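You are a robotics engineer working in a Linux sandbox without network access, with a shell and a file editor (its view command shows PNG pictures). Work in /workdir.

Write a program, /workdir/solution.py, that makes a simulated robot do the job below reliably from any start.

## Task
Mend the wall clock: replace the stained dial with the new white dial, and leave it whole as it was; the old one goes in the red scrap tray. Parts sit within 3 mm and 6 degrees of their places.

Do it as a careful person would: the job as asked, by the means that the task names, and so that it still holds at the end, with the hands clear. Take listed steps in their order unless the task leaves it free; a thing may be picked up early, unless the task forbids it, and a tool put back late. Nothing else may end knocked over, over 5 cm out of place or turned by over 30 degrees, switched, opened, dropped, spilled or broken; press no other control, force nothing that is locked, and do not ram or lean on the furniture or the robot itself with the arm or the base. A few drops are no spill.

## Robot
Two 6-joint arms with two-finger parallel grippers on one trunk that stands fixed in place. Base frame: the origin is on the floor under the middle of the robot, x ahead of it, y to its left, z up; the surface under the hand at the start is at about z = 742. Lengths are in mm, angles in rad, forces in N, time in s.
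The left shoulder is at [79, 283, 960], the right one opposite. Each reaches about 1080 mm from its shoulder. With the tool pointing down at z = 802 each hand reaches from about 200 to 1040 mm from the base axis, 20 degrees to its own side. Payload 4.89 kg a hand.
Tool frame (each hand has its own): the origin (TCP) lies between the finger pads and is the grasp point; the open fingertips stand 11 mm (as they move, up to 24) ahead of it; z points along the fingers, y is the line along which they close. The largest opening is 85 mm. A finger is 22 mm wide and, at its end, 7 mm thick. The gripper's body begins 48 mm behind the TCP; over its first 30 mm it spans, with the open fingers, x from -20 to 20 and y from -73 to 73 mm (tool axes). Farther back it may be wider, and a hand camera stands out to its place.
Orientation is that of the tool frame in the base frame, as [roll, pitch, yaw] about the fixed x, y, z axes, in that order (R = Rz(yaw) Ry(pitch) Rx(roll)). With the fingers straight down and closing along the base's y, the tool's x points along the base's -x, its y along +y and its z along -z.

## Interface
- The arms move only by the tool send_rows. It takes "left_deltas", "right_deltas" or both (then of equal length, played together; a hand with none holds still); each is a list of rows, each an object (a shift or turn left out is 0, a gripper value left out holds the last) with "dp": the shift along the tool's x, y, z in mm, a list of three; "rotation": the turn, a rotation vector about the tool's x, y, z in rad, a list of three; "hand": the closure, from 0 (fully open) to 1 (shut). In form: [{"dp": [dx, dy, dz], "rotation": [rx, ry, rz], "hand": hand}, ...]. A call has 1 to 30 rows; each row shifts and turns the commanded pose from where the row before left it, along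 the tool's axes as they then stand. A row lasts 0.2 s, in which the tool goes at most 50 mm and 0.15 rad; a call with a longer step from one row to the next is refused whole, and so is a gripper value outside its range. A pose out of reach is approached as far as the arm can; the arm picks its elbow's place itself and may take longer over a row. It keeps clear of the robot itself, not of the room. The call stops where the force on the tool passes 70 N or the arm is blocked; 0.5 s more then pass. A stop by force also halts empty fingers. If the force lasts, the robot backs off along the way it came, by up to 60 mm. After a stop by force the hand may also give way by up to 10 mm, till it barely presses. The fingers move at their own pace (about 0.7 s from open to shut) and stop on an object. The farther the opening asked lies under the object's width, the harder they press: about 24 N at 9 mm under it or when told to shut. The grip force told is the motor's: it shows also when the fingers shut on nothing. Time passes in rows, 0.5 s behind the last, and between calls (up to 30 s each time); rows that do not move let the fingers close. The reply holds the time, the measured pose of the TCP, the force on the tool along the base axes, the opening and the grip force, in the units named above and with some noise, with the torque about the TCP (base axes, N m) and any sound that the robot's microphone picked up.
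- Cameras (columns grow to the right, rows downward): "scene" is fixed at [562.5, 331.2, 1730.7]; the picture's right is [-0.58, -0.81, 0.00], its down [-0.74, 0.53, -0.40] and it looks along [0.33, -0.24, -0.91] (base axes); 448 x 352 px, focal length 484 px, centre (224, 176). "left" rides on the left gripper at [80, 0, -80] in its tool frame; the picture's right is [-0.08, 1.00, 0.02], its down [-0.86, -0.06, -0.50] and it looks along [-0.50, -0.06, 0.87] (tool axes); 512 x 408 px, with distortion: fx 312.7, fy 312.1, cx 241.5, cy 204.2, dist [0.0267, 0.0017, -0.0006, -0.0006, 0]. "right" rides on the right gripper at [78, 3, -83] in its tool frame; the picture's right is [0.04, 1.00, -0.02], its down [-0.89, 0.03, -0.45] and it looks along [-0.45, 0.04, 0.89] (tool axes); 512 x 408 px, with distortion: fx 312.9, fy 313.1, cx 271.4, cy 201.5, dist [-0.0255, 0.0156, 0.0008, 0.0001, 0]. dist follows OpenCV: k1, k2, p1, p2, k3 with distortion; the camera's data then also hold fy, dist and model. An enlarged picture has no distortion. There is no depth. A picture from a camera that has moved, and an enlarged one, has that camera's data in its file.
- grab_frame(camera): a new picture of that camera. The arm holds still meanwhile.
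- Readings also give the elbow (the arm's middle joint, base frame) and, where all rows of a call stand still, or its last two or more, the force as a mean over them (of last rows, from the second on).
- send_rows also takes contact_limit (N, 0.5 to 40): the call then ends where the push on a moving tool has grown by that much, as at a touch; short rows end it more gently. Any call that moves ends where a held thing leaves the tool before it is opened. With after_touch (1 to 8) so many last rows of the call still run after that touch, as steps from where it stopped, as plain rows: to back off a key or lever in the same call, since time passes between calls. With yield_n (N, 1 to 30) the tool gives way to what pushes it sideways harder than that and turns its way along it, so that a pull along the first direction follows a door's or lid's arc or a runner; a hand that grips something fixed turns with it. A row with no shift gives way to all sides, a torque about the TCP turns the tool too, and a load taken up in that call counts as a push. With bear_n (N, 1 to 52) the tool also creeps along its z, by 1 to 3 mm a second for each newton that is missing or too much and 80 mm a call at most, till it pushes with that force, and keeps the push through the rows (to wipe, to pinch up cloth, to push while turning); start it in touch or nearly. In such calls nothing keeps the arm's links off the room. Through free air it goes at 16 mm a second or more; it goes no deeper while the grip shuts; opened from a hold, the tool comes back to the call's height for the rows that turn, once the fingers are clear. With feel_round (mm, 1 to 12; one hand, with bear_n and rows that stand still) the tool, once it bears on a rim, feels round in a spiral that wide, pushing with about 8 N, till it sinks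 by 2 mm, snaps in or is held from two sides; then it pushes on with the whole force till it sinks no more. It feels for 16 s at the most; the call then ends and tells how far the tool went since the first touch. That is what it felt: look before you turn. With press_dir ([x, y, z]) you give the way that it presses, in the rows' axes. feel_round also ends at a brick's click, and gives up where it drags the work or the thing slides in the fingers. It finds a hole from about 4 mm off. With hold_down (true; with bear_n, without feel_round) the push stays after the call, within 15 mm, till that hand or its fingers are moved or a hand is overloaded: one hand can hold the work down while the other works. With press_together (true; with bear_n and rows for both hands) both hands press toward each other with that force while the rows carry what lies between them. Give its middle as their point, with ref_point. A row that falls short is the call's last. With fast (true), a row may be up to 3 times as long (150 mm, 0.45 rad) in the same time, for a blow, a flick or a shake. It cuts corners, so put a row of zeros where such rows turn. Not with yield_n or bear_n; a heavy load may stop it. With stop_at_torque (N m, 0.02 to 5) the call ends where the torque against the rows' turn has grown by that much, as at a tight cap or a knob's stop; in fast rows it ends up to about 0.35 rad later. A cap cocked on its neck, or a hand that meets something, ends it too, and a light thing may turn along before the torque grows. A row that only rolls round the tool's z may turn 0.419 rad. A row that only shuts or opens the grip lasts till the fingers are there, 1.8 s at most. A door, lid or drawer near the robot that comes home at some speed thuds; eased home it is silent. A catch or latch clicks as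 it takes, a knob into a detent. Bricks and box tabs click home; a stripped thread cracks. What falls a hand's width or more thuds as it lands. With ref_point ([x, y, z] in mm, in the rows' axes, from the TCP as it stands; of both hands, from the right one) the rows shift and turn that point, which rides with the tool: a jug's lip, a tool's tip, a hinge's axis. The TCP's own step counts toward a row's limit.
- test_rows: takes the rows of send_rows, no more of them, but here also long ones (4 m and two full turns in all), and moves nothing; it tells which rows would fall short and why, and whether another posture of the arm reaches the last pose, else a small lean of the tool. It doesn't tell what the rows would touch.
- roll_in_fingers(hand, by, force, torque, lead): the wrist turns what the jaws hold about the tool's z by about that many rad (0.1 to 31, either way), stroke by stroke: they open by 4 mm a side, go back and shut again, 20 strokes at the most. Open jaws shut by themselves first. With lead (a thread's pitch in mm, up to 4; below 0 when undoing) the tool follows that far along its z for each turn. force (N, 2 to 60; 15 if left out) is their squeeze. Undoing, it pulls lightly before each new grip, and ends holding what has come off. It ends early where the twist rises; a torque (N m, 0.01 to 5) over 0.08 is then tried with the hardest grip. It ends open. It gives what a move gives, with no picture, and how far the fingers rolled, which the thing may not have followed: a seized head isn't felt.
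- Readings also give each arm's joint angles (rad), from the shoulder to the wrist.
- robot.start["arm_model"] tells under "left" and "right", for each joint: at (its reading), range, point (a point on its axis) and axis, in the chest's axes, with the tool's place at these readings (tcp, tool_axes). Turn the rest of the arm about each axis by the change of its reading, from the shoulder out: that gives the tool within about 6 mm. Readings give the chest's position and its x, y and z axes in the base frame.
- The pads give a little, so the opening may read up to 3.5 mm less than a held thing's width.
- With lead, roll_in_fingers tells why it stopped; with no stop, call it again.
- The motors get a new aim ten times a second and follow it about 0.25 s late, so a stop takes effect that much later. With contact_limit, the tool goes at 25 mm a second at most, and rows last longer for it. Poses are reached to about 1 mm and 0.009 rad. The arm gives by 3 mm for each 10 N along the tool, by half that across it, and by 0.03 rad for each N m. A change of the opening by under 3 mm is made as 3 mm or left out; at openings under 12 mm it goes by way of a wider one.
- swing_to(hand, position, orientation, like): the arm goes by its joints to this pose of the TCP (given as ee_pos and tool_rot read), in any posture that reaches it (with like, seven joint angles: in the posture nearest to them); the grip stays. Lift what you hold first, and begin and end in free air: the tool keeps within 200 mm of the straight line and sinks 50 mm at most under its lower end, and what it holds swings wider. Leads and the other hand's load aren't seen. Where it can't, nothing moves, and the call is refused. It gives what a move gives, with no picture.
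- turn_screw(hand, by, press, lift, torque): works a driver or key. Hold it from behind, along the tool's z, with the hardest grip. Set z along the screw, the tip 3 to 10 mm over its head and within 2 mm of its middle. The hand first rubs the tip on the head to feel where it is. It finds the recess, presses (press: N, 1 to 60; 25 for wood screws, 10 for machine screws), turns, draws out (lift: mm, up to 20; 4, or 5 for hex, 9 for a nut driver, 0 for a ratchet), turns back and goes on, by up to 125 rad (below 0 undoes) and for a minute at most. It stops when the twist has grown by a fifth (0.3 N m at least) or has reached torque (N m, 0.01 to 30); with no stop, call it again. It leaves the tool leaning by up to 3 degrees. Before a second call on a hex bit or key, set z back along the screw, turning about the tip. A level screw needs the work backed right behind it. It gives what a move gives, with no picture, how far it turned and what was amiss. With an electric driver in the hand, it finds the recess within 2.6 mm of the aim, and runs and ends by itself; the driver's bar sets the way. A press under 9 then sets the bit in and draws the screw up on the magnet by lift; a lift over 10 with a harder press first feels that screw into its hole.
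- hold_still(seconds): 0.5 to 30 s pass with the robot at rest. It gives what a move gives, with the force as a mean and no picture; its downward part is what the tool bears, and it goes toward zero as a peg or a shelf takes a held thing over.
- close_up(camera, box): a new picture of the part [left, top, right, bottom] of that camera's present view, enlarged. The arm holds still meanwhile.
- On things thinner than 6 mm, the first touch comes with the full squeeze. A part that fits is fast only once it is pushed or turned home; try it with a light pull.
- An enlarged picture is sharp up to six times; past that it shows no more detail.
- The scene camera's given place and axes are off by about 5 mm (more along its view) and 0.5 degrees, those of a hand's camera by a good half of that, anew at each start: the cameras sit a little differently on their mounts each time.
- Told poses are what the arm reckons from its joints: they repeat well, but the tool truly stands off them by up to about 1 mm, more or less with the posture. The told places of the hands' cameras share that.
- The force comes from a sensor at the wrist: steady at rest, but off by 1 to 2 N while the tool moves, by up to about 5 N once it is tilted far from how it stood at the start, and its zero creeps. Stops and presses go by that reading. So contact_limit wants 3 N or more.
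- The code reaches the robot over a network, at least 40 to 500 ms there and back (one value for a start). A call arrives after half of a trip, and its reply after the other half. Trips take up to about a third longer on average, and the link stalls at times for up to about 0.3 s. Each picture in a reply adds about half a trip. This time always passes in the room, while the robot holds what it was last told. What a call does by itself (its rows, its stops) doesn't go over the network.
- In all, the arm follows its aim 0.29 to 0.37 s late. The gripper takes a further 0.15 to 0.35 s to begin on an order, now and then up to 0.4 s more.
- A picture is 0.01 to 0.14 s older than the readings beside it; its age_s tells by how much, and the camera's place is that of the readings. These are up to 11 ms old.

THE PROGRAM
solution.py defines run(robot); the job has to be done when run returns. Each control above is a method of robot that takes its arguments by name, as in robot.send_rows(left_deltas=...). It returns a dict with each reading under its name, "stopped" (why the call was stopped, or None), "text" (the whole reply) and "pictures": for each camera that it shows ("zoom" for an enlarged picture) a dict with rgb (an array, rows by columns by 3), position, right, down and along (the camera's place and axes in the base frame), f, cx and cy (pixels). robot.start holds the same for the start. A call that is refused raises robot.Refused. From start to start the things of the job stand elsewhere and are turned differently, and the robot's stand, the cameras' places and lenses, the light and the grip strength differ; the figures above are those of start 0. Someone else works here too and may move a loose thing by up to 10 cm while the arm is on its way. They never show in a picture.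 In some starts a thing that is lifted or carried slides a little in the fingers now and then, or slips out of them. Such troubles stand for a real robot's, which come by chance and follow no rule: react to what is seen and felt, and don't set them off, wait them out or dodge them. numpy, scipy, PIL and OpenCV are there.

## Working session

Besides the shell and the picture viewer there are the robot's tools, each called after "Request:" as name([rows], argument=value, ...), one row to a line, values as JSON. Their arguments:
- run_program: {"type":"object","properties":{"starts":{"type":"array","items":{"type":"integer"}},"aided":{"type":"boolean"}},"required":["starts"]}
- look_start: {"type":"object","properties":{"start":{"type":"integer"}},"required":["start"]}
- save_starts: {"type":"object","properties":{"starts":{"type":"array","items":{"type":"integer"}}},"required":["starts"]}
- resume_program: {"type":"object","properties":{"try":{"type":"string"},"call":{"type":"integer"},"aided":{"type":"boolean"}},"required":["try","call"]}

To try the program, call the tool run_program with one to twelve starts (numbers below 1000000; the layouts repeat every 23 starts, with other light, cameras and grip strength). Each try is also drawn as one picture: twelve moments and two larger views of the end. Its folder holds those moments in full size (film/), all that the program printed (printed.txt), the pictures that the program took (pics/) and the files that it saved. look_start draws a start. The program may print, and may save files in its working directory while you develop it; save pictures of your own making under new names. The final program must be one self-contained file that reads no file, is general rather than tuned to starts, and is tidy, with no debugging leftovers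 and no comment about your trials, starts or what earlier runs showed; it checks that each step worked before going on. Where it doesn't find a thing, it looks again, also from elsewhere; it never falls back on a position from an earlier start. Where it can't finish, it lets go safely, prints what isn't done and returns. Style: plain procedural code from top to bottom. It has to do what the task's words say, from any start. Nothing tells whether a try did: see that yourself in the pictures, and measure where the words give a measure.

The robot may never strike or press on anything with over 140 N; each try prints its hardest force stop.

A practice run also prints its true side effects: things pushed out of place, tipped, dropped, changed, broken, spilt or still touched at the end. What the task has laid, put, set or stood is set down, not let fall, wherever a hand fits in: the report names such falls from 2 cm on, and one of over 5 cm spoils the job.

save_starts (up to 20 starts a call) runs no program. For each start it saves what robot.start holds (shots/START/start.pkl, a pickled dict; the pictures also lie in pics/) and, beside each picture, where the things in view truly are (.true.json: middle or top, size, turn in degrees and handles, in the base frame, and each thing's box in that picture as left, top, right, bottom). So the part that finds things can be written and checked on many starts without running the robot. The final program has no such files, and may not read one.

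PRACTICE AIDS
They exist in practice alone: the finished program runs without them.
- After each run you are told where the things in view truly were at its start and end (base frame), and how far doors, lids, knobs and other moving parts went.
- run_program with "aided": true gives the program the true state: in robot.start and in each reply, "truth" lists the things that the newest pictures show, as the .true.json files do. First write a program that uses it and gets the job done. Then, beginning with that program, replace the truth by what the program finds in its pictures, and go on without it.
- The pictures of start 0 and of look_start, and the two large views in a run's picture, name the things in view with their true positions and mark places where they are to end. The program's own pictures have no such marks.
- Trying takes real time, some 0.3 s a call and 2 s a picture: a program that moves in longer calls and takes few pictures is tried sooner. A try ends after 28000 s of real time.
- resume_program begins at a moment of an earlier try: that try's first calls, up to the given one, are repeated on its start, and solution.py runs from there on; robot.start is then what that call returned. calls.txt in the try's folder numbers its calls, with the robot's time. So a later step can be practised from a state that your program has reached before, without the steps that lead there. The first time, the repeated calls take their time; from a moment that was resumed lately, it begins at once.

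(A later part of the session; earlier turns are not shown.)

```bash
cd /workdir && wc -l src/*.py && cat build.sh && cat src/10_base.py src/20_shapes.py
```

```text
   96 src/10_base.py
  136 src/20_shapes.py
  282 src/30_vision.py
  148 src/40_map.py
  189 src/50_motion.py
  449 src/60_find.py
  180 src/70_plan.py
  434 src/80_task.py
 1914 total
#!/bin/sh
cd /workdir
if [ "$1" = final ]; then cat src/*.py > solution.py; else cat src/*.py dev/hooks.py $1 > solution.py; fi
python3 -m pyflakes solution.py 2>/dev/null | head; python3 -c "compile(open('/workdir/solution.py').read(),'s','exec')"
"""Mend the wall clock: take it apart, scrap the stained dial, fit the white one, rebuild it at 3:00.

Every part is found by matching a model of its edges to the pictures: where it lies, again while it
is held, and once more after it is let go. Poses are 4 x 4 matrices; lengths are mm, angles rad.
`w` holds all that is known of the robot and the work (see new_world).
"""
from types import SimpleNamespace

import cv2
import numpy as np
from scipy import ndimage
from scipy.spatial.transform import Rotation

UP = np.array([0.0, 0.0, 1.0])
HANDS = ("left", "right")
BENCH_ABOUT = 742.0  # a first guess, till the height is measured


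class Setback(Exception):
    """A step did not work."""


# ---------------------------------------------------------------- poses

def heading(angle):
    """Level unit vector(s) at this angle from the x axis."""
    return np.stack([np.cos(angle), np.sin(angle), np.zeros_like(angle, float)], -1)


def wrap(angle):
    return (angle + np.pi) % (2 * np.pi) - np.pi


def unit(vectors):
    return vectors / np.maximum(np.linalg.norm(vectors, axis=-1, keepdims=True), 1e-9)


def frame(position=(0, 0, 0), turn=(0, 0, 0)):
    """Pose(s) from position(s) and rotation vector(s)."""
    position, turn = np.broadcast_arrays(np.asarray(position, float), np.asarray(turn, float))
    pose = np.zeros(position.shape[:-1] + (4, 4))
    pose[..., :3, :3] = Rotation.from_rotvec(turn.reshape(-1, 3).copy()).as_matrix().reshape(turn.shape + (3,))
    pose[..., :3, 3] = position
    pose[..., 3, 3] = 1
    return pose


def level(position, yaw=0.0):
    """Upright pose(s), turned by yaw."""
    return frame(position, np.multiply.outer(yaw, UP))


def inverse(pose):
    return np.linalg.inv(pose)


def apply(pose, points):
    """Points, given in the frame of the pose(s), in the frame outside."""
    return points @ np.swapaxes(pose[..., :3, :3], -1, -2) + pose[..., None, :3, 3]


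def raised(pose, height):
    return frame(np.multiply.outer(height, UP)) @ pose


def place_of(pose):
    return pose[..., :3, 3].copy()


def yaw_of(pose):
    return np.arctan2(pose[..., 1, 0], pose[..., 0, 0])


def tilt_of(pose):
    return np.arccos(np.clip(pose[..., 2, 2], -1, 1))


def turn_of(pose):
    return Rotation.from_matrix(pose[..., :3, :3]).as_rotvec()


def apart(a, b):
    """Level distance between poses."""
    return np.linalg.norm(a[..., :2, 3] - b[..., :2, 3], axis=-1)


def within(change, shift, turn):
    """Whether a change of pose is smaller than this shift and this turn."""
    return np.linalg.norm(place_of(change)) < shift and np.linalg.norm(turn_of(change)) < turn


def grid(*axes):
    """All combinations of the values along the axes, one to a row."""
    return np.stack(np.meshgrid(*axes, indexing="ij"), -1).reshape(-1, len(axes)).astype(float)


# ---------------------------------------------------------------- shapes
# In units of a clock 200 across, which the measured scale turns into mm. A part's origin is the
# middle of its underside; its x points to 12 o'clock or along its pointer.
# An edge row is (point, tangent, printed); a tube is (inner radius, outer radius, bottom, top).

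def circle(radius, z, count, printed=0, middle=(0, 0), span=np.pi):
    angles = (np.arange(count) + 0.5) / count * 2 * span - span
    return np.c_[radius * heading(angles) + [*middle, z], heading(angles + np.pi / 2), np.full(count, printed)]


def line(start, end, count, printed=0):
    start, end = np.array(start, float), np.array(end, float)
    points = start + np.outer((np.arange(count) + 1) / (count + 1), end - start)
    return np.c_[points, np.tile([*unit(end - start), printed], (count, 1))]


def mirrored(edges):
    return np.vstack([edges, edges * [1, -1, 1, 1, -1, 1, 1]])


def make_shape(edges, tubes=(), walls=(), share=0.35):
    """Walls (radius, bottom, top) are cylinders whose outlines count as edges; `share` of all edges must be in view."""
    return SimpleNamespace(edges=np.vstack(edges), tubes=np.array(tubes, float).reshape(-1, 4),
                           walls=np.array(walls, float).reshape(-1, 3), share=share)


def hand_shape(*corners):
    """A clock hand: a hub, and a blade whose one side runs through these corners."""
    pointer = [mirrored(line((*a, 2.2), (*b, 2.2), int((b[0] - a[0]) / 2) + 3)) for a, b in zip(corners, corners[1:])]
    hub = [circle(radius, z, count) for radius, count in ((9, 44), (4.3, 22)) for z in (0, 10)]
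    return make_shape(hub + pointer, [(4.3, 9, 0, 10)], [(9, 0, 10)])


DIAL = make_shape([circle(55.15, 3, 120, printed=1), circle(4.7, 3, 16), circle(64.3, 16, 40)]
                  + [line(50.5 * way + 3 * UP, 54.5 * way + 3 * UP, 3, printed=1)
                     for way in heading(np.arange(12) * np.pi / 6)],
                  [(4.7, 61, 0, 3), (59.5, 63, 3, 9), (62, 64.3, 9, 16)])
# The two pins that take the dial's tab, and the hanging loop: they mark 12 o'clock on the case.
NOON_MARKS = np.vstack([mirrored(circle(1.5, 39, 6, middle=(70.4, 7.8))),
                        circle(15.8, 11.6, 24, middle=(112.4, 0), span=2.2),
                        circle(11.8, 11.6, 20, middle=(112.4, 0), span=2.2)])
SHAPES = {
    "case": make_shape([circle(75.3, 32, 100), circle(75.5, 26, 100), circle(91, 26, 60),
                        circle(2.5, 63, 20), circle(4, 61.5, 24), circle(4, 32, 16), NOON_MARKS],
                       [(0, 98, 0, 14), (0, 91, 14, 26), (0, 75.3, 26, 32), (0, 4, 32, 61.5)], [(4, 34, 61.5)]),
    "bezel": make_shape([circle(85, 29, 100), circle(60.85, 31, 100), circle(60.85, 22.7, 80), circle(86.7, 0, 80)],
                        [(60.85, 75, 29, 31), (60.85, 85, 22.7, 29), (77, 85.4, 10, 22.7), (77, 86.1, 0, 10)]),
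    "stained dial": DIAL,
    "white dial": DIAL,
    "hour hand": hand_shape((10, 2.15), (19.8, 1.65), (24.5, 6.25), (36.2, 0.5)),
    "minute hand": hand_shape((10, 2.2), (28.8, 1.65), (36.1, 4.1), (54.1, 0.5)),
    "cap": make_shape([circle(8, 11, 44), circle(4, 15, 26), circle(8, 0, 44), circle(4.3, 0, 22)],
                      [(0, 8, 0, 11), (0, 6, 11, 13), (0, 4, 13, 15)], [(8, 0, 11)]),
}
# The outline of the wide-open fingers, in mm in the tool frame.
FINGERS = make_shape([mirrored(line(a, b, 10)) for a, b in (
    ((11, 42.7, 7.5), (11, 49.2, 7.5)), ((11, 49.2, 6), (11, 49.2, -2)),
    ((6, 42.7, 10.9), (-6, 42.7, 10.9)), ((-11, 42.7, 5), (-11, 42.7, -20)))])
# Where each part sits on the case, with the hands at 3:00.
SEATS = {"stained dial": level(32 * UP), "white dial": level(32 * UP), "hour hand": level(35 * UP, -np.pi / 2),
         "minute hand": level(45 * UP), "cap": level(55.7 * UP), "bezel": level(26 * UP)}
# The room that a thing takes, as upright rings (x, inner radius, outer radius, height), the main one first.
DIAL_BULK = [(0, 60, 65, 16), (0, 0, 62, 3), (69, 0, 6, 3)]
BULK = {"case": [(0, 0, 100, 16), (0, 0, 91, 26), (0, 0, 75, 32), (70, 0, 8, 39), (112, 0, 16, 14), (0, 0, 4, 63)],
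        "bezel": [(0, 61, 87, 31)], "stained dial": DIAL_BULK, "white dial": DIAL_BULK, "cap": [(0, 0, 8, 15)],
        "hour hand": [(0, 0, 9, 10), (16, 0, 5, 2.2), (28, 0, 7, 2.2)],
        "minute hand": [(0, 0, 9, 10), (16, 0, 4, 2.2), (27, 0, 4, 2.2), (38, 0, 5, 2.2), (50, 0, 4, 2.2)]}
DIALS = ("stained dial", "white dial")
POINTERS = ("hour hand", "minute hand")
SMALL = POINTERS + ("cap",)
CLICKING = ("cap", "bezel")
MENDED = ["white dial", "hour hand", "minute hand", "cap", "bezel"]
TRAY_RIM, TRAY_FLOOR, TRAY_WALL = 25.0, 4.0, 3.0


def outline(shape, eye):
    """The edges of a shape that can be seen from a point in its own frame."""
    edges = [shape.edges]
    for radius, bottom, top in shape.walls:
        spread = np.arccos(min(1.0, radius / max(np.hypot(*eye[:2]), 1e-6)))
        if np.hypot(*eye[:2]) > 0.25 * abs(eye[2]):
            for side in radius * heading(np.arctan2(eye[1], eye[0]) + np.array([spread, -spread])):
                edges.append(line(side + bottom * UP, side + top * UP, int((top - bottom) / 2)))
    edges = np.vstack(edges)
    return edges[~shaded(shape.tubes + [0.25, -0.25, 0.25, -0.25], edges[:, :3], eye)]


def shaded(tubes, points, eye):
    """Which points have one of the tubes between them and the eye."""
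    ray = eye - points
    rise = np.where(np.abs(ray[:, 2:]) < 1e-6, 1e-6, ray[:, 2:])
    low, high = np.sort(np.clip([(tubes[:, k] - points[:, 2:]) / rise for k in (2, 3)], 0, 1), axis=0)
    a, b, c = ((u[:, :2] * v[:, :2]).sum(1)[:, None] for u, v in ((ray, ray), (ray, points), (points, points)))
    first, nearest, last = (a * t * t + 2 * b * t + c for t in (low, np.clip(-b / (a + 1e-9), low, high), high))
    return ((high > low) & (nearest < tubes[:, 1] ** 2) & (np.maximum(first, last) > tubes[:, 0] ** 2)).any(1)


def clock_shape(w, seen=None):
    """The case with all that is on it; with `seen`, only that part's edges, in its own frame."""
    edges, tubes, walls = [], [], []
    for name in ["case"] + w.stack:
        shape, pose = SHAPES[name], inverse(w.pose[seen or "case"]) @ w.pose[name]
        pose[:3, 3] /= w.scale
        tubes.append(shape.tubes + [0, 0, pose[2, 3], pose[2, 3]])
        if seen in (None, name):
            points, tangents = apply(pose, shape.edges[:, :3]), shape.edges[:, 3:6] @ pose[:3, :3].T
            edges.append(np.c_[points, tangents, shape.edges[:, 6]])
            walls.append(shape.walls + [0, pose[2, 3], pose[2, 3]])
    return make_shape(edges, np.vstack(tubes), np.vstack(walls))


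def blade_of(shape):
    """The edges of a pointer without its hub."""
    return shape.edges[shape.edges[:, 0] > 9.5]


def hull_of(w, name):
    """Points of a part on which it may rest."""
    if name in SMALL:
        return SHAPES[name].edges[::4, :3] * w.scale
    return circle(61 if name in DIALS else 82, 0, 48)[:, :3] * w.scale


def seat_of(w, name):
    return w.pose["case"] @ level(place_of(SEATS[name]) * w.scale, yaw_of(SEATS[name]))


def top_of(w, name):
    return place_of(w.pose[name]) + BULK[name][0][3] * w.scale * UP


def tip_length(gap):
    """How far the fingertips stand ahead of the TCP at this opening."""
    return np.sqrt(57.15 ** 2 - (gap / 2 - 5.7) ** 2) - 33.2
```

```bash
cd /workdir && cat src/40_map.py src/50_motion.py
```

```text
# ---------------------------------------------------------------- a map of the bench

CELL = 4.0
MAP_CORNER = np.array([340.0, -700.0])
MAP_CELLS = MAP_CORNER + CELL * np.moveaxis(np.indices((230, 420)), 0, -1)


def map_plane(z):
    return np.dstack([MAP_CELLS, np.full(MAP_CELLS.shape[:2], z)])


def map_value(layer, points):
    index = np.clip(np.round((points[..., :2] - MAP_CORNER) / CELL).astype(int), 0, np.subtract(layer.shape[:2], 1))
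    return layer[index[..., 0], index[..., 1]]


def disc(radius):
    count = int(radius / CELL)
    return np.hypot(*np.mgrid[-count:count + 1, -count:count + 1]) <= radius / CELL


def off_colour(w, view, bench):
    """How each cell differs from the bench's colour (two hues and brightness; 1 is much), and which are in view."""
    colours, seen = flatten(view, map_plane(w.bench))
    red, green, blue = np.moveaxis(np.log(cv2.GaussianBlur(colours, (0, 0), 0.6) + 8), 2, 0)
    tone = np.dstack([(red - green) / 0.10, (blue - green) / 0.18, (red + green) / 0.7])
    x, y = np.moveaxis(MAP_CELLS - place_of(w.pose["case"])[:2], 2, 0) / 400
    near = seen & bench & (np.hypot(x, y) > 0.3) & (np.abs(x + 0.1) < 0.35) & (np.abs(y) < 1)
    if near.sum() < 500:
        return tone * 0, seen & False
    tone -= np.median(tone[near], axis=0)
    terms = np.dstack([x * 0 + 1, x, y, x * y, y * y])
    shading = 0
    for _ in range(5):
        plain = seen & bench & (np.abs(tone - shading).max(2) < 0.7)
        shading = terms @ np.linalg.solve(terms[plain].T @ terms[plain] + 50 * np.eye(5), terms[plain].T @ tone[plain])
    return tone - shading, seen


def strongest_border(tones, middles, inward, extent):
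    """Of lines through `middles` with normals `inward`, the one where the bench's colour ends most clearly."""
    points = middles[:, None] + extent[:, None] * np.cross(UP, inward)[:, None]
    inside, outside = points + 8 * inward[:, None], points - 8 * inward[:, None]
    total = 0
    for tone, seen in tones:
        weight = map_value(seen, inside) * map_value(seen, outside) * map_value(np.exp(-(tone ** 2).sum(2) / 4), inside)
        change = np.clip(map_value(tone, outside) - map_value(tone, inside), -2, 2)
        total = total + np.linalg.norm((weight[..., None] * change).sum(1), axis=1)
    best = total.argmax()
    return inward[best], inward[best] @ middles[best]


def inside_border(border, points):
    """How far points lie on the bench's side of a border (inward normal, offset)."""
    return points[..., :2] @ border[0][:2] - border[1]


def on_bench(w):
    return np.minimum(inside_border(w.front, MAP_CELLS), inside_border(w.wall, MAP_CELLS)) > 8


def map_bench(w, views):
    """Find the bench's front edge, its end at the wall, and what else stands on it."""
    clock = place_of(w.pose["case"])
    tones = [off_colour(w, view, np.abs(MAP_CELLS[..., 0] - clock[0]) < 170) for view in views]
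    lines = grid(np.arange(115, 440, 3), np.radians(np.arange(-24, 24.1, 0.75)))
    inward = heading(lines[:, 1])
    w.front = strongest_border(tones, clock - lines[:, :1] * inward, inward, np.arange(-480, 420, 12))
    left, distances = np.cross(UP, w.front[0]), np.arange(300, 850, 3)[:, None]
    w.wall = strongest_border(tones, clock + distances * left, np.tile(-left, (len(distances), 1)),
                              np.arange(10 - inside_border(w.front, clock), 330, 6))
    bench = on_bench(w)
    votes = np.zeros(bench.shape)
    for view in views:
        tone, seen = off_colour(w, view, bench)
        other = ndimage.binary_closing((np.abs(tone).max(2) > 1) & seen & bench, disc(6))
        votes += seen * np.where(ndimage.binary_fill_holes(other), 1.0, -0.9)
    other = (votes > 0) & ~ndimage.binary_dilation(known_ground(w), disc(14))
    small, large = (ndimage.binary_opening(other, disc(radius)) for radius in (16, 56))
    w.clutter = np.maximum(50.0 * small, 280.0 * large)


def bulk_of(w, name, poses):
    """A part's rings at these poses: the middles of their bases, their outer radii and their heights."""
    x, _, radii, heights = np.array(BULK[name], float).T * w.scale
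    return apply(poses, np.outer(x, [1, 0, 0])), radii, heights


def terrain(w, without=(), spots=MAP_CELLS, margin=2.0):
    """The height of whatever stands on each spot or within a margin of it, but for the named things."""
    heights = w.bench + map_value(w.clutter, spots) * ("clutter" not in without)
    for name, pose in w.pose.items():
        if name in without:
            continue
        if name == "tray":
            outside = (np.abs((spots - pose[:2, 3]) @ pose[:2, :2]) - w.tray_size / 2).max(-1)
            on_rim = outside > -TRAY_WALL - 2 - margin
            heights = np.maximum(heights, (outside < 1 + margin) * (w.bench + np.where(on_rim, TRAY_RIM, TRAY_FLOOR)))
            continue
        for (_, inner, _, _), middle, outer, height in zip(BULK[name], *bulk_of(w, name, pose)):
            distance = np.linalg.norm(spots - middle[:2], axis=-1)
            top = middle[2] + max(0, height * pose[2, 2]) + outer * np.sin(tilt_of(pose))
            heights = np.maximum(heights, (distance > inner * w.scale - margin) * (distance < outer + margin) * top)
    return heights


def known_ground(w):
    """The cells that the clock, its parts and the tray cover."""
    return ndimage.binary_fill_holes(terrain(w, ["clutter"]) > w.bench)


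def whereabouts(w, name):
    """Where a part is: on its seat on the "clock", flat on the "bench" or in the "tray", or else "astray"."""
    pose = w.pose[name]
    if name in w.stack:
        return "clock"
    in_tray = (np.abs(place_of(inverse(w.pose["tray"]) @ pose)[:2]) < w.tray_size / 2).all()
    flat = tilt_of(pose) < (0.12 if name in SMALL else 0.04) and abs(pose[2, 3] - w.bench - in_tray * TRAY_FLOOR) < 3
    if not flat or (name in SMALL and terrain(w, [name, "clutter"], pose[:2, 3], 0) > w.bench):
        return "astray"
    return "tray" if in_tray else "bench"


def parking_places(w, name, turns, count=60):
    """Free places on the bench to set a part down, with a cost for each."""
    room = CELL * ndimage.distance_transform_edt(~ndimage.binary_fill_holes(terrain(w, [name]) > w.bench))
    spots = grid(MAP_CELLS[::3, 0, 0], MAP_CELLS[0, ::3, 1], [w.bench], yaw_of(w.pose[name]) + np.array(turns))
    poses = level(spots[:, :3], spots[:, 3])
    middles, radii, _ = bulk_of(w, name, poses)
    gap = (map_value(room, middles) - radii).min(1)
    front, wall = inside_border(w.front, spots), inside_border(w.wall, spots)
    reach = np.min([np.linalg.norm(spots[:, :2] - w.shoulder[hand][:2], axis=1)
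                    for hand in (HANDS if name in DIALS else [w.main])], axis=0)
    costs = (apart(poses, w.pose["case"]) / 200 + np.maximum(0, (55 if name in SMALL else 30) - gap) / 15
             + np.maximum(0, 95 - front) / 20 + np.maximum(0, reach - 860) / 30 + np.maximum(0, 240 - wall) / 60)
    costs[(gap < 6) | (front < 45) | (wall < radii[0] + 40)] = np.inf
    for spot in w.bad_spots:
        costs[apart(poses, spot) < 40] = np.inf
    chosen = []
    while len(chosen) < count and np.isfinite(costs.min()):
        best = costs.argmin()
        chosen.append((poses[best], costs[best]))
        costs[(apart(poses, poses[best]) < 30) & (spots[:, 3] == spots[best, 3])] = np.inf
    if not chosen:
        raise Setback(f"there is no room on the bench for the {name}")
    return tuple(map(np.array, zip(*chosen)))


# ---------------------------------------------------------------- moving the arms

TOOL_LENGTH, WRIST_LINK, WRIST_OFFSET = 242.0, 100.0, 134.0
LONGEST_SPAN, WIDEST_ROLL = 806.0, 2.95
SIDE = {"left": 1, "right": -1}
OTHER = {"left": "right", "right": "left"}
FINGERS_DOWN = frame(turn=(np.pi, 0, 0))


def posture(w, hand, tools):
    """For tool poses: how far the arm stretches, the last joint's angle, and where the forearm ends."""
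    x, z = tools[..., :3, 0], tools[..., :3, 2]
    wrist = place_of(tools) - TOOL_LENGTH * z - w.shoulder[hand]
    offset = SIDE[hand] * WRIST_OFFSET
    distance = np.hypot(wrist[..., 0], wrist[..., 1])
    pan = np.arctan2(wrist[..., 1], wrist[..., 0]) + np.arcsin(np.clip(offset / distance, -1, 1))
    across = heading(pan + np.pi / 2)
    link = unit(np.cross(z, across))
    forearm_end = wrist - WRIST_LINK * link + offset * across
    roll = np.arctan2((np.cross(x, link) * z).sum(-1), -(link * x).sum(-1))
    return np.linalg.norm(forearm_end, axis=-1), roll, forearm_end + w.shoulder[hand]


def gripper_points(gap):
    """Points on the outside of the fingers, the gripper's body and its camera, in the tool frame."""
    half, tip = gap / 2, tip_length(gap)
    points = np.vstack([grid((-11, 0, 11), (half, half + 7), (tip,)), grid((-8, 8), (half + 13,), (tip - 5,)),
                        grid((-19, 19), (half + 4, half + 30), (tip - 44,)),
                        grid((-20, 20), (0, 30, 60 + gap / 7), (-50,)),
                        grid((-42, 42), (-30, 30), (-80,)), grid((62, 84, 106), (-24, 0, 24), (-68,))])
    return np.vstack([points, points * [1, -1, 1]])


def gripper_boxes(gap):
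    """Boxes (low corner, high corner) round the gripper, its camera and the wrist, on the tool's +y side."""
    half, tip = gap / 2, tip_length(gap)
    sizes = ((11, half, half + 7, tip - 5, tip), (11, half, half + 14, tip - 24, tip - 5),
             (11, half, half + 14, tip - 40, tip - 24),
             (19, 0, half + 30, -44, tip - 40), (20, 0, 60 + gap / 7, -78, -44),
             (51, 0, 22, -190, -78), (40, 0, 40, -190, -78), (22, 0, 51, -190, -78), (58, 0, 58, -300, -190))
    return np.array([((-x, inner, back), (x, outer, front)) for x, inner, outer, back, front in sizes]
                    + [((40, 0, -120), (106, 24, -68))], np.float32)


def room_between(tools, gap, others, other_gap):
    """The least distance between the two grippers, by pose of the one and by pose of the other."""
    rooms = np.full((len(tools), len(others)), np.inf)
    between = inverse(tools)[:, None] @ others
    for poses, moved, fixed in ((between, other_gap, gap), (inverse(between), gap, other_gap)):
        points = np.vstack([grid(np.linspace(x0, x1, 3), np.unique([-y1, -y0, y0, y1]), [front])
                            for (x0, y0, _), (x1, y1, front) in gripper_boxes(moved)])
        x, y, z = np.moveaxis(apply(poses.astype(np.float32), points.astype(np.float32)), 3, 0)
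        folded = np.stack([x, np.abs(y), z])
        for low, high in gripper_boxes(fixed)[..., None, None, None]:
            rooms = np.minimum(rooms, np.sqrt(((folded - np.clip(folded, low, high)) ** 2).sum(0).min(2)))
    return rooms


def strain(w, hand, tools, gap=None, heights=None):
    """A cost for each tool pose: infinite where it is out of reach, too near the wall or into the terrain."""
    span, roll, forearm_end = posture(w, hand, tools)
    room = np.minimum(inside_border(w.wall, forearm_end) - 80, inside_border(w.wall, place_of(tools)) - 125)
    costs = (np.maximum(0, span - 775) / 25 + np.abs(roll) / 8 + np.maximum(0, np.abs(roll) - 2.5) * 4
             + np.maximum(0, 30 - room) / 20)
    good = (span < LONGEST_SPAN) & (span > 330) & (np.abs(roll) < WIDEST_ROLL) & (room > 0)
    if heights is not None:
        points = apply(tools[good], gripper_points(gap))
        good[good] = (points[..., 2] > map_value(heights, points) - 1).all(-1)
    return np.where(good, costs, np.inf)


def send(w, hand, rows, **limits):
    """Play rows. Returns why they were stopped, if they were."""
    w.now = w.robot.send_rows(**{hand + "_deltas": rows}, **limits)
    listen(w, w.now)
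    if w.now["stopped"]:
        w.aim[hand] = tool_pose(w, hand)
    return w.now["stopped"]


def follow(w, hand, poses, step, gap=None, **limits):
    """Take the tool through poses at `step` mm a row. Returns why it stopped short, if it did."""
    poses = np.array([w.aim[hand], *poses])
    legs = inverse(poses[:-1]) @ poses[1:]
    shifts, turns = place_of(legs), turn_of(legs)
    durations = np.maximum(np.linalg.norm(shifts, axis=1) / step, np.linalg.norm(turns, axis=1) / 0.12)
    lengths = np.r_[0, np.cumsum(durations + 1e-9)]
    progress = np.interp(np.linspace(0, lengths[-1], int(np.ceil(lengths[-1])) + 1), lengths, np.arange(len(poses)))
    leg = np.minimum(progress.astype(int), len(legs) - 1)
    path = poses[leg] @ frame((progress - leg)[:, None] * shifts[leg], (progress - leg)[:, None] * turns[leg])
    rows = [{"dp": place_of(row).tolist(), "rotation": turn_of(row).tolist()} for row in inverse(path[:-1]) @ path[1:]]
    if gap is not None:
        rows[0]["hand"] = 1 - gap / 85
        rows += [{}] * (5 - len(rows))
    for first in range(0, len(rows), 29):
        if send(w, hand, rows[first:first + 29] + [{}], **limits):
            return w.now["stopped"]
    w.aim[hand] = poses[-1]
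    if np.linalg.norm(place_of(poses[-1]) - w.now[hand + "_ee_pos"]) > 15 + np.linalg.norm(w.now[hand + "_force"]):
        w.aim[hand] = tool_pose(w, hand)
        return "the arm fell short"
    return None


def move(w, hand, poses, step, gap=None, **limits):
    """Like follow, but a stop is a setback."""
    stopped = follow(w, hand, poses, step, gap, **limits)
    if stopped:
        raise Setback(stopped)


def settle(w, hand, goal):
    """Take out what the arm misses its aim by."""
    for _ in range(3):
        miss = inverse(goal) @ tool_pose(w, hand)
        if apart(goal, tool_pose(w, hand)) < 0.6 and within(miss, 1, 0.008):
            return
        w.aim[hand] = goal @ frame(0.7 * place_of(miss), 0.6 * turn_of(miss))
        move(w, hand, [goal], 2)


def set_gap(w, hand, gap):
    send(w, hand, [{"hand": 1 - gap / 85}, {}])
    return w.now[hand + "_finger_gap"]


def route(w, hand, goal, gap):
    """Poses from here to the goal that keep the tool and its load over the terrain and the arm within its range."""
    start = w.aim[hand]
    progress = np.linspace(0, 1, 60)[:, None]
    swing = wrap(yaw_of(goal) - yaw_of(start))
    ways = []
    for turn in (swing, swing - np.copysign(2 * np.pi, swing)):
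        lean = turn_of(inverse(level((0, 0, 0), turn) @ start) @ goal)
        way = frame(turn=progress * turn * UP) @ start @ frame(turn=progress * lean)
        way[:, :3, 3] = place_of(start) + progress * (place_of(goal) - place_of(start))
        ways.append(way)
    way = min(ways, key=lambda poses: np.abs(np.diff(posture(w, hand, poses)[1])).sum())
    points = gripper_points(gap)
    if w.held and hand == w.holder:
        middles, radii, _ = bulk_of(w, w.held, np.eye(4))
        spokes = np.vstack([share * heading(np.arange(0, 6.28, 0.15)) for share in np.linspace(0.1, 1, 7)])
        load = np.vstack([middle + radius * spokes for middle, radius in zip(middles, radii)])
        points = np.vstack([points, apply(inverse(w.grip), load)])
    heights = np.maximum(ndimage.maximum_filter(terrain(w, [w.held]), footprint=disc(14)), w.bench + 25)
    for _ in range(4):
        swept = apply(way, points)
        needed = way[:, 2, 3] + np.maximum(0, (map_value(heights, swept) + 14 - swept[..., 2]).max(1))
        distance = apart(way, start) + 60 * np.abs(np.unwrap(yaw_of(way)) - yaw_of(start))
        way[:, 2, 3] = (needed - 0.7 * np.maximum(0, np.abs(distance[:, None] - distance) - 15)).max(1)
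        excess = np.maximum(0, posture(w, hand, way)[0] - LONGEST_SPAN)
        way[:, :2, 3] -= excess[:, None] * unit(way[:, :2, 3] - w.shoulder[hand][:2])
    return [*way, goal]


def rest_pose(hand):
    return level((430, 270 * SIDE[hand], BENCH_ABOUT + 320), np.pi) @ FINGERS_DOWN


def rest(w, hand):
    if apart(w.aim[hand], rest_pose(hand)) > 5:
        way = route(w, hand, rest_pose(hand), w.now[hand + "_finger_gap"])
        move(w, hand, way, 45)


def travel(w, hand, goal, gap=None):
    """Go to a pose in free air, with the other arm out of the way."""
    rest(w, OTHER[hand])
    way = route(w, hand, goal, max(gap or 0, w.now[hand + "_finger_gap"]))
    if way[0][2, 3] > w.aim[hand][2, 3] + 8:
        move(w, hand, way[:1], 15)
    move(w, hand, way, 24 if w.held else 40, gap)


def go_and_see(w, hand, point, distance, yaw=None, lean=0.0):
    """Take a hand's camera to where it sees a point from this far, and look."""
    yaws, leans, distances = grid(np.radians(np.arange(0, 360, 15)), (-0.6, -0.4, -0.2, 0, 0.2, 0.4),
                                  distance + np.array([0, 40, 90])).T
    tools = level(point, yaws) @ FINGERS_DOWN @ frame(turn=np.outer(leans, [0, 1, 0]))
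    tools = tools @ frame(-place_of(w.mount[hand]) - np.outer(distances, unit(np.array([-0.4, 0, 1]))))
    swing = 0.3 * wrap(yaws - yaw_of(w.aim[hand])) if yaw is None else 2 * wrap(yaws - yaw)
    costs = (strain(w, hand, tools, 85, terrain(w) + 25) + np.abs(swing) + 2 * np.abs(leans - lean)
             + (distances - distance) / 50)
    if not np.isfinite(costs.min()):
        raise Setback(f"the {hand} camera cannot get to see {np.round(point)}")
    travel(w, hand, tools[costs.argmin()], 85)
    return look(w, hand)
```

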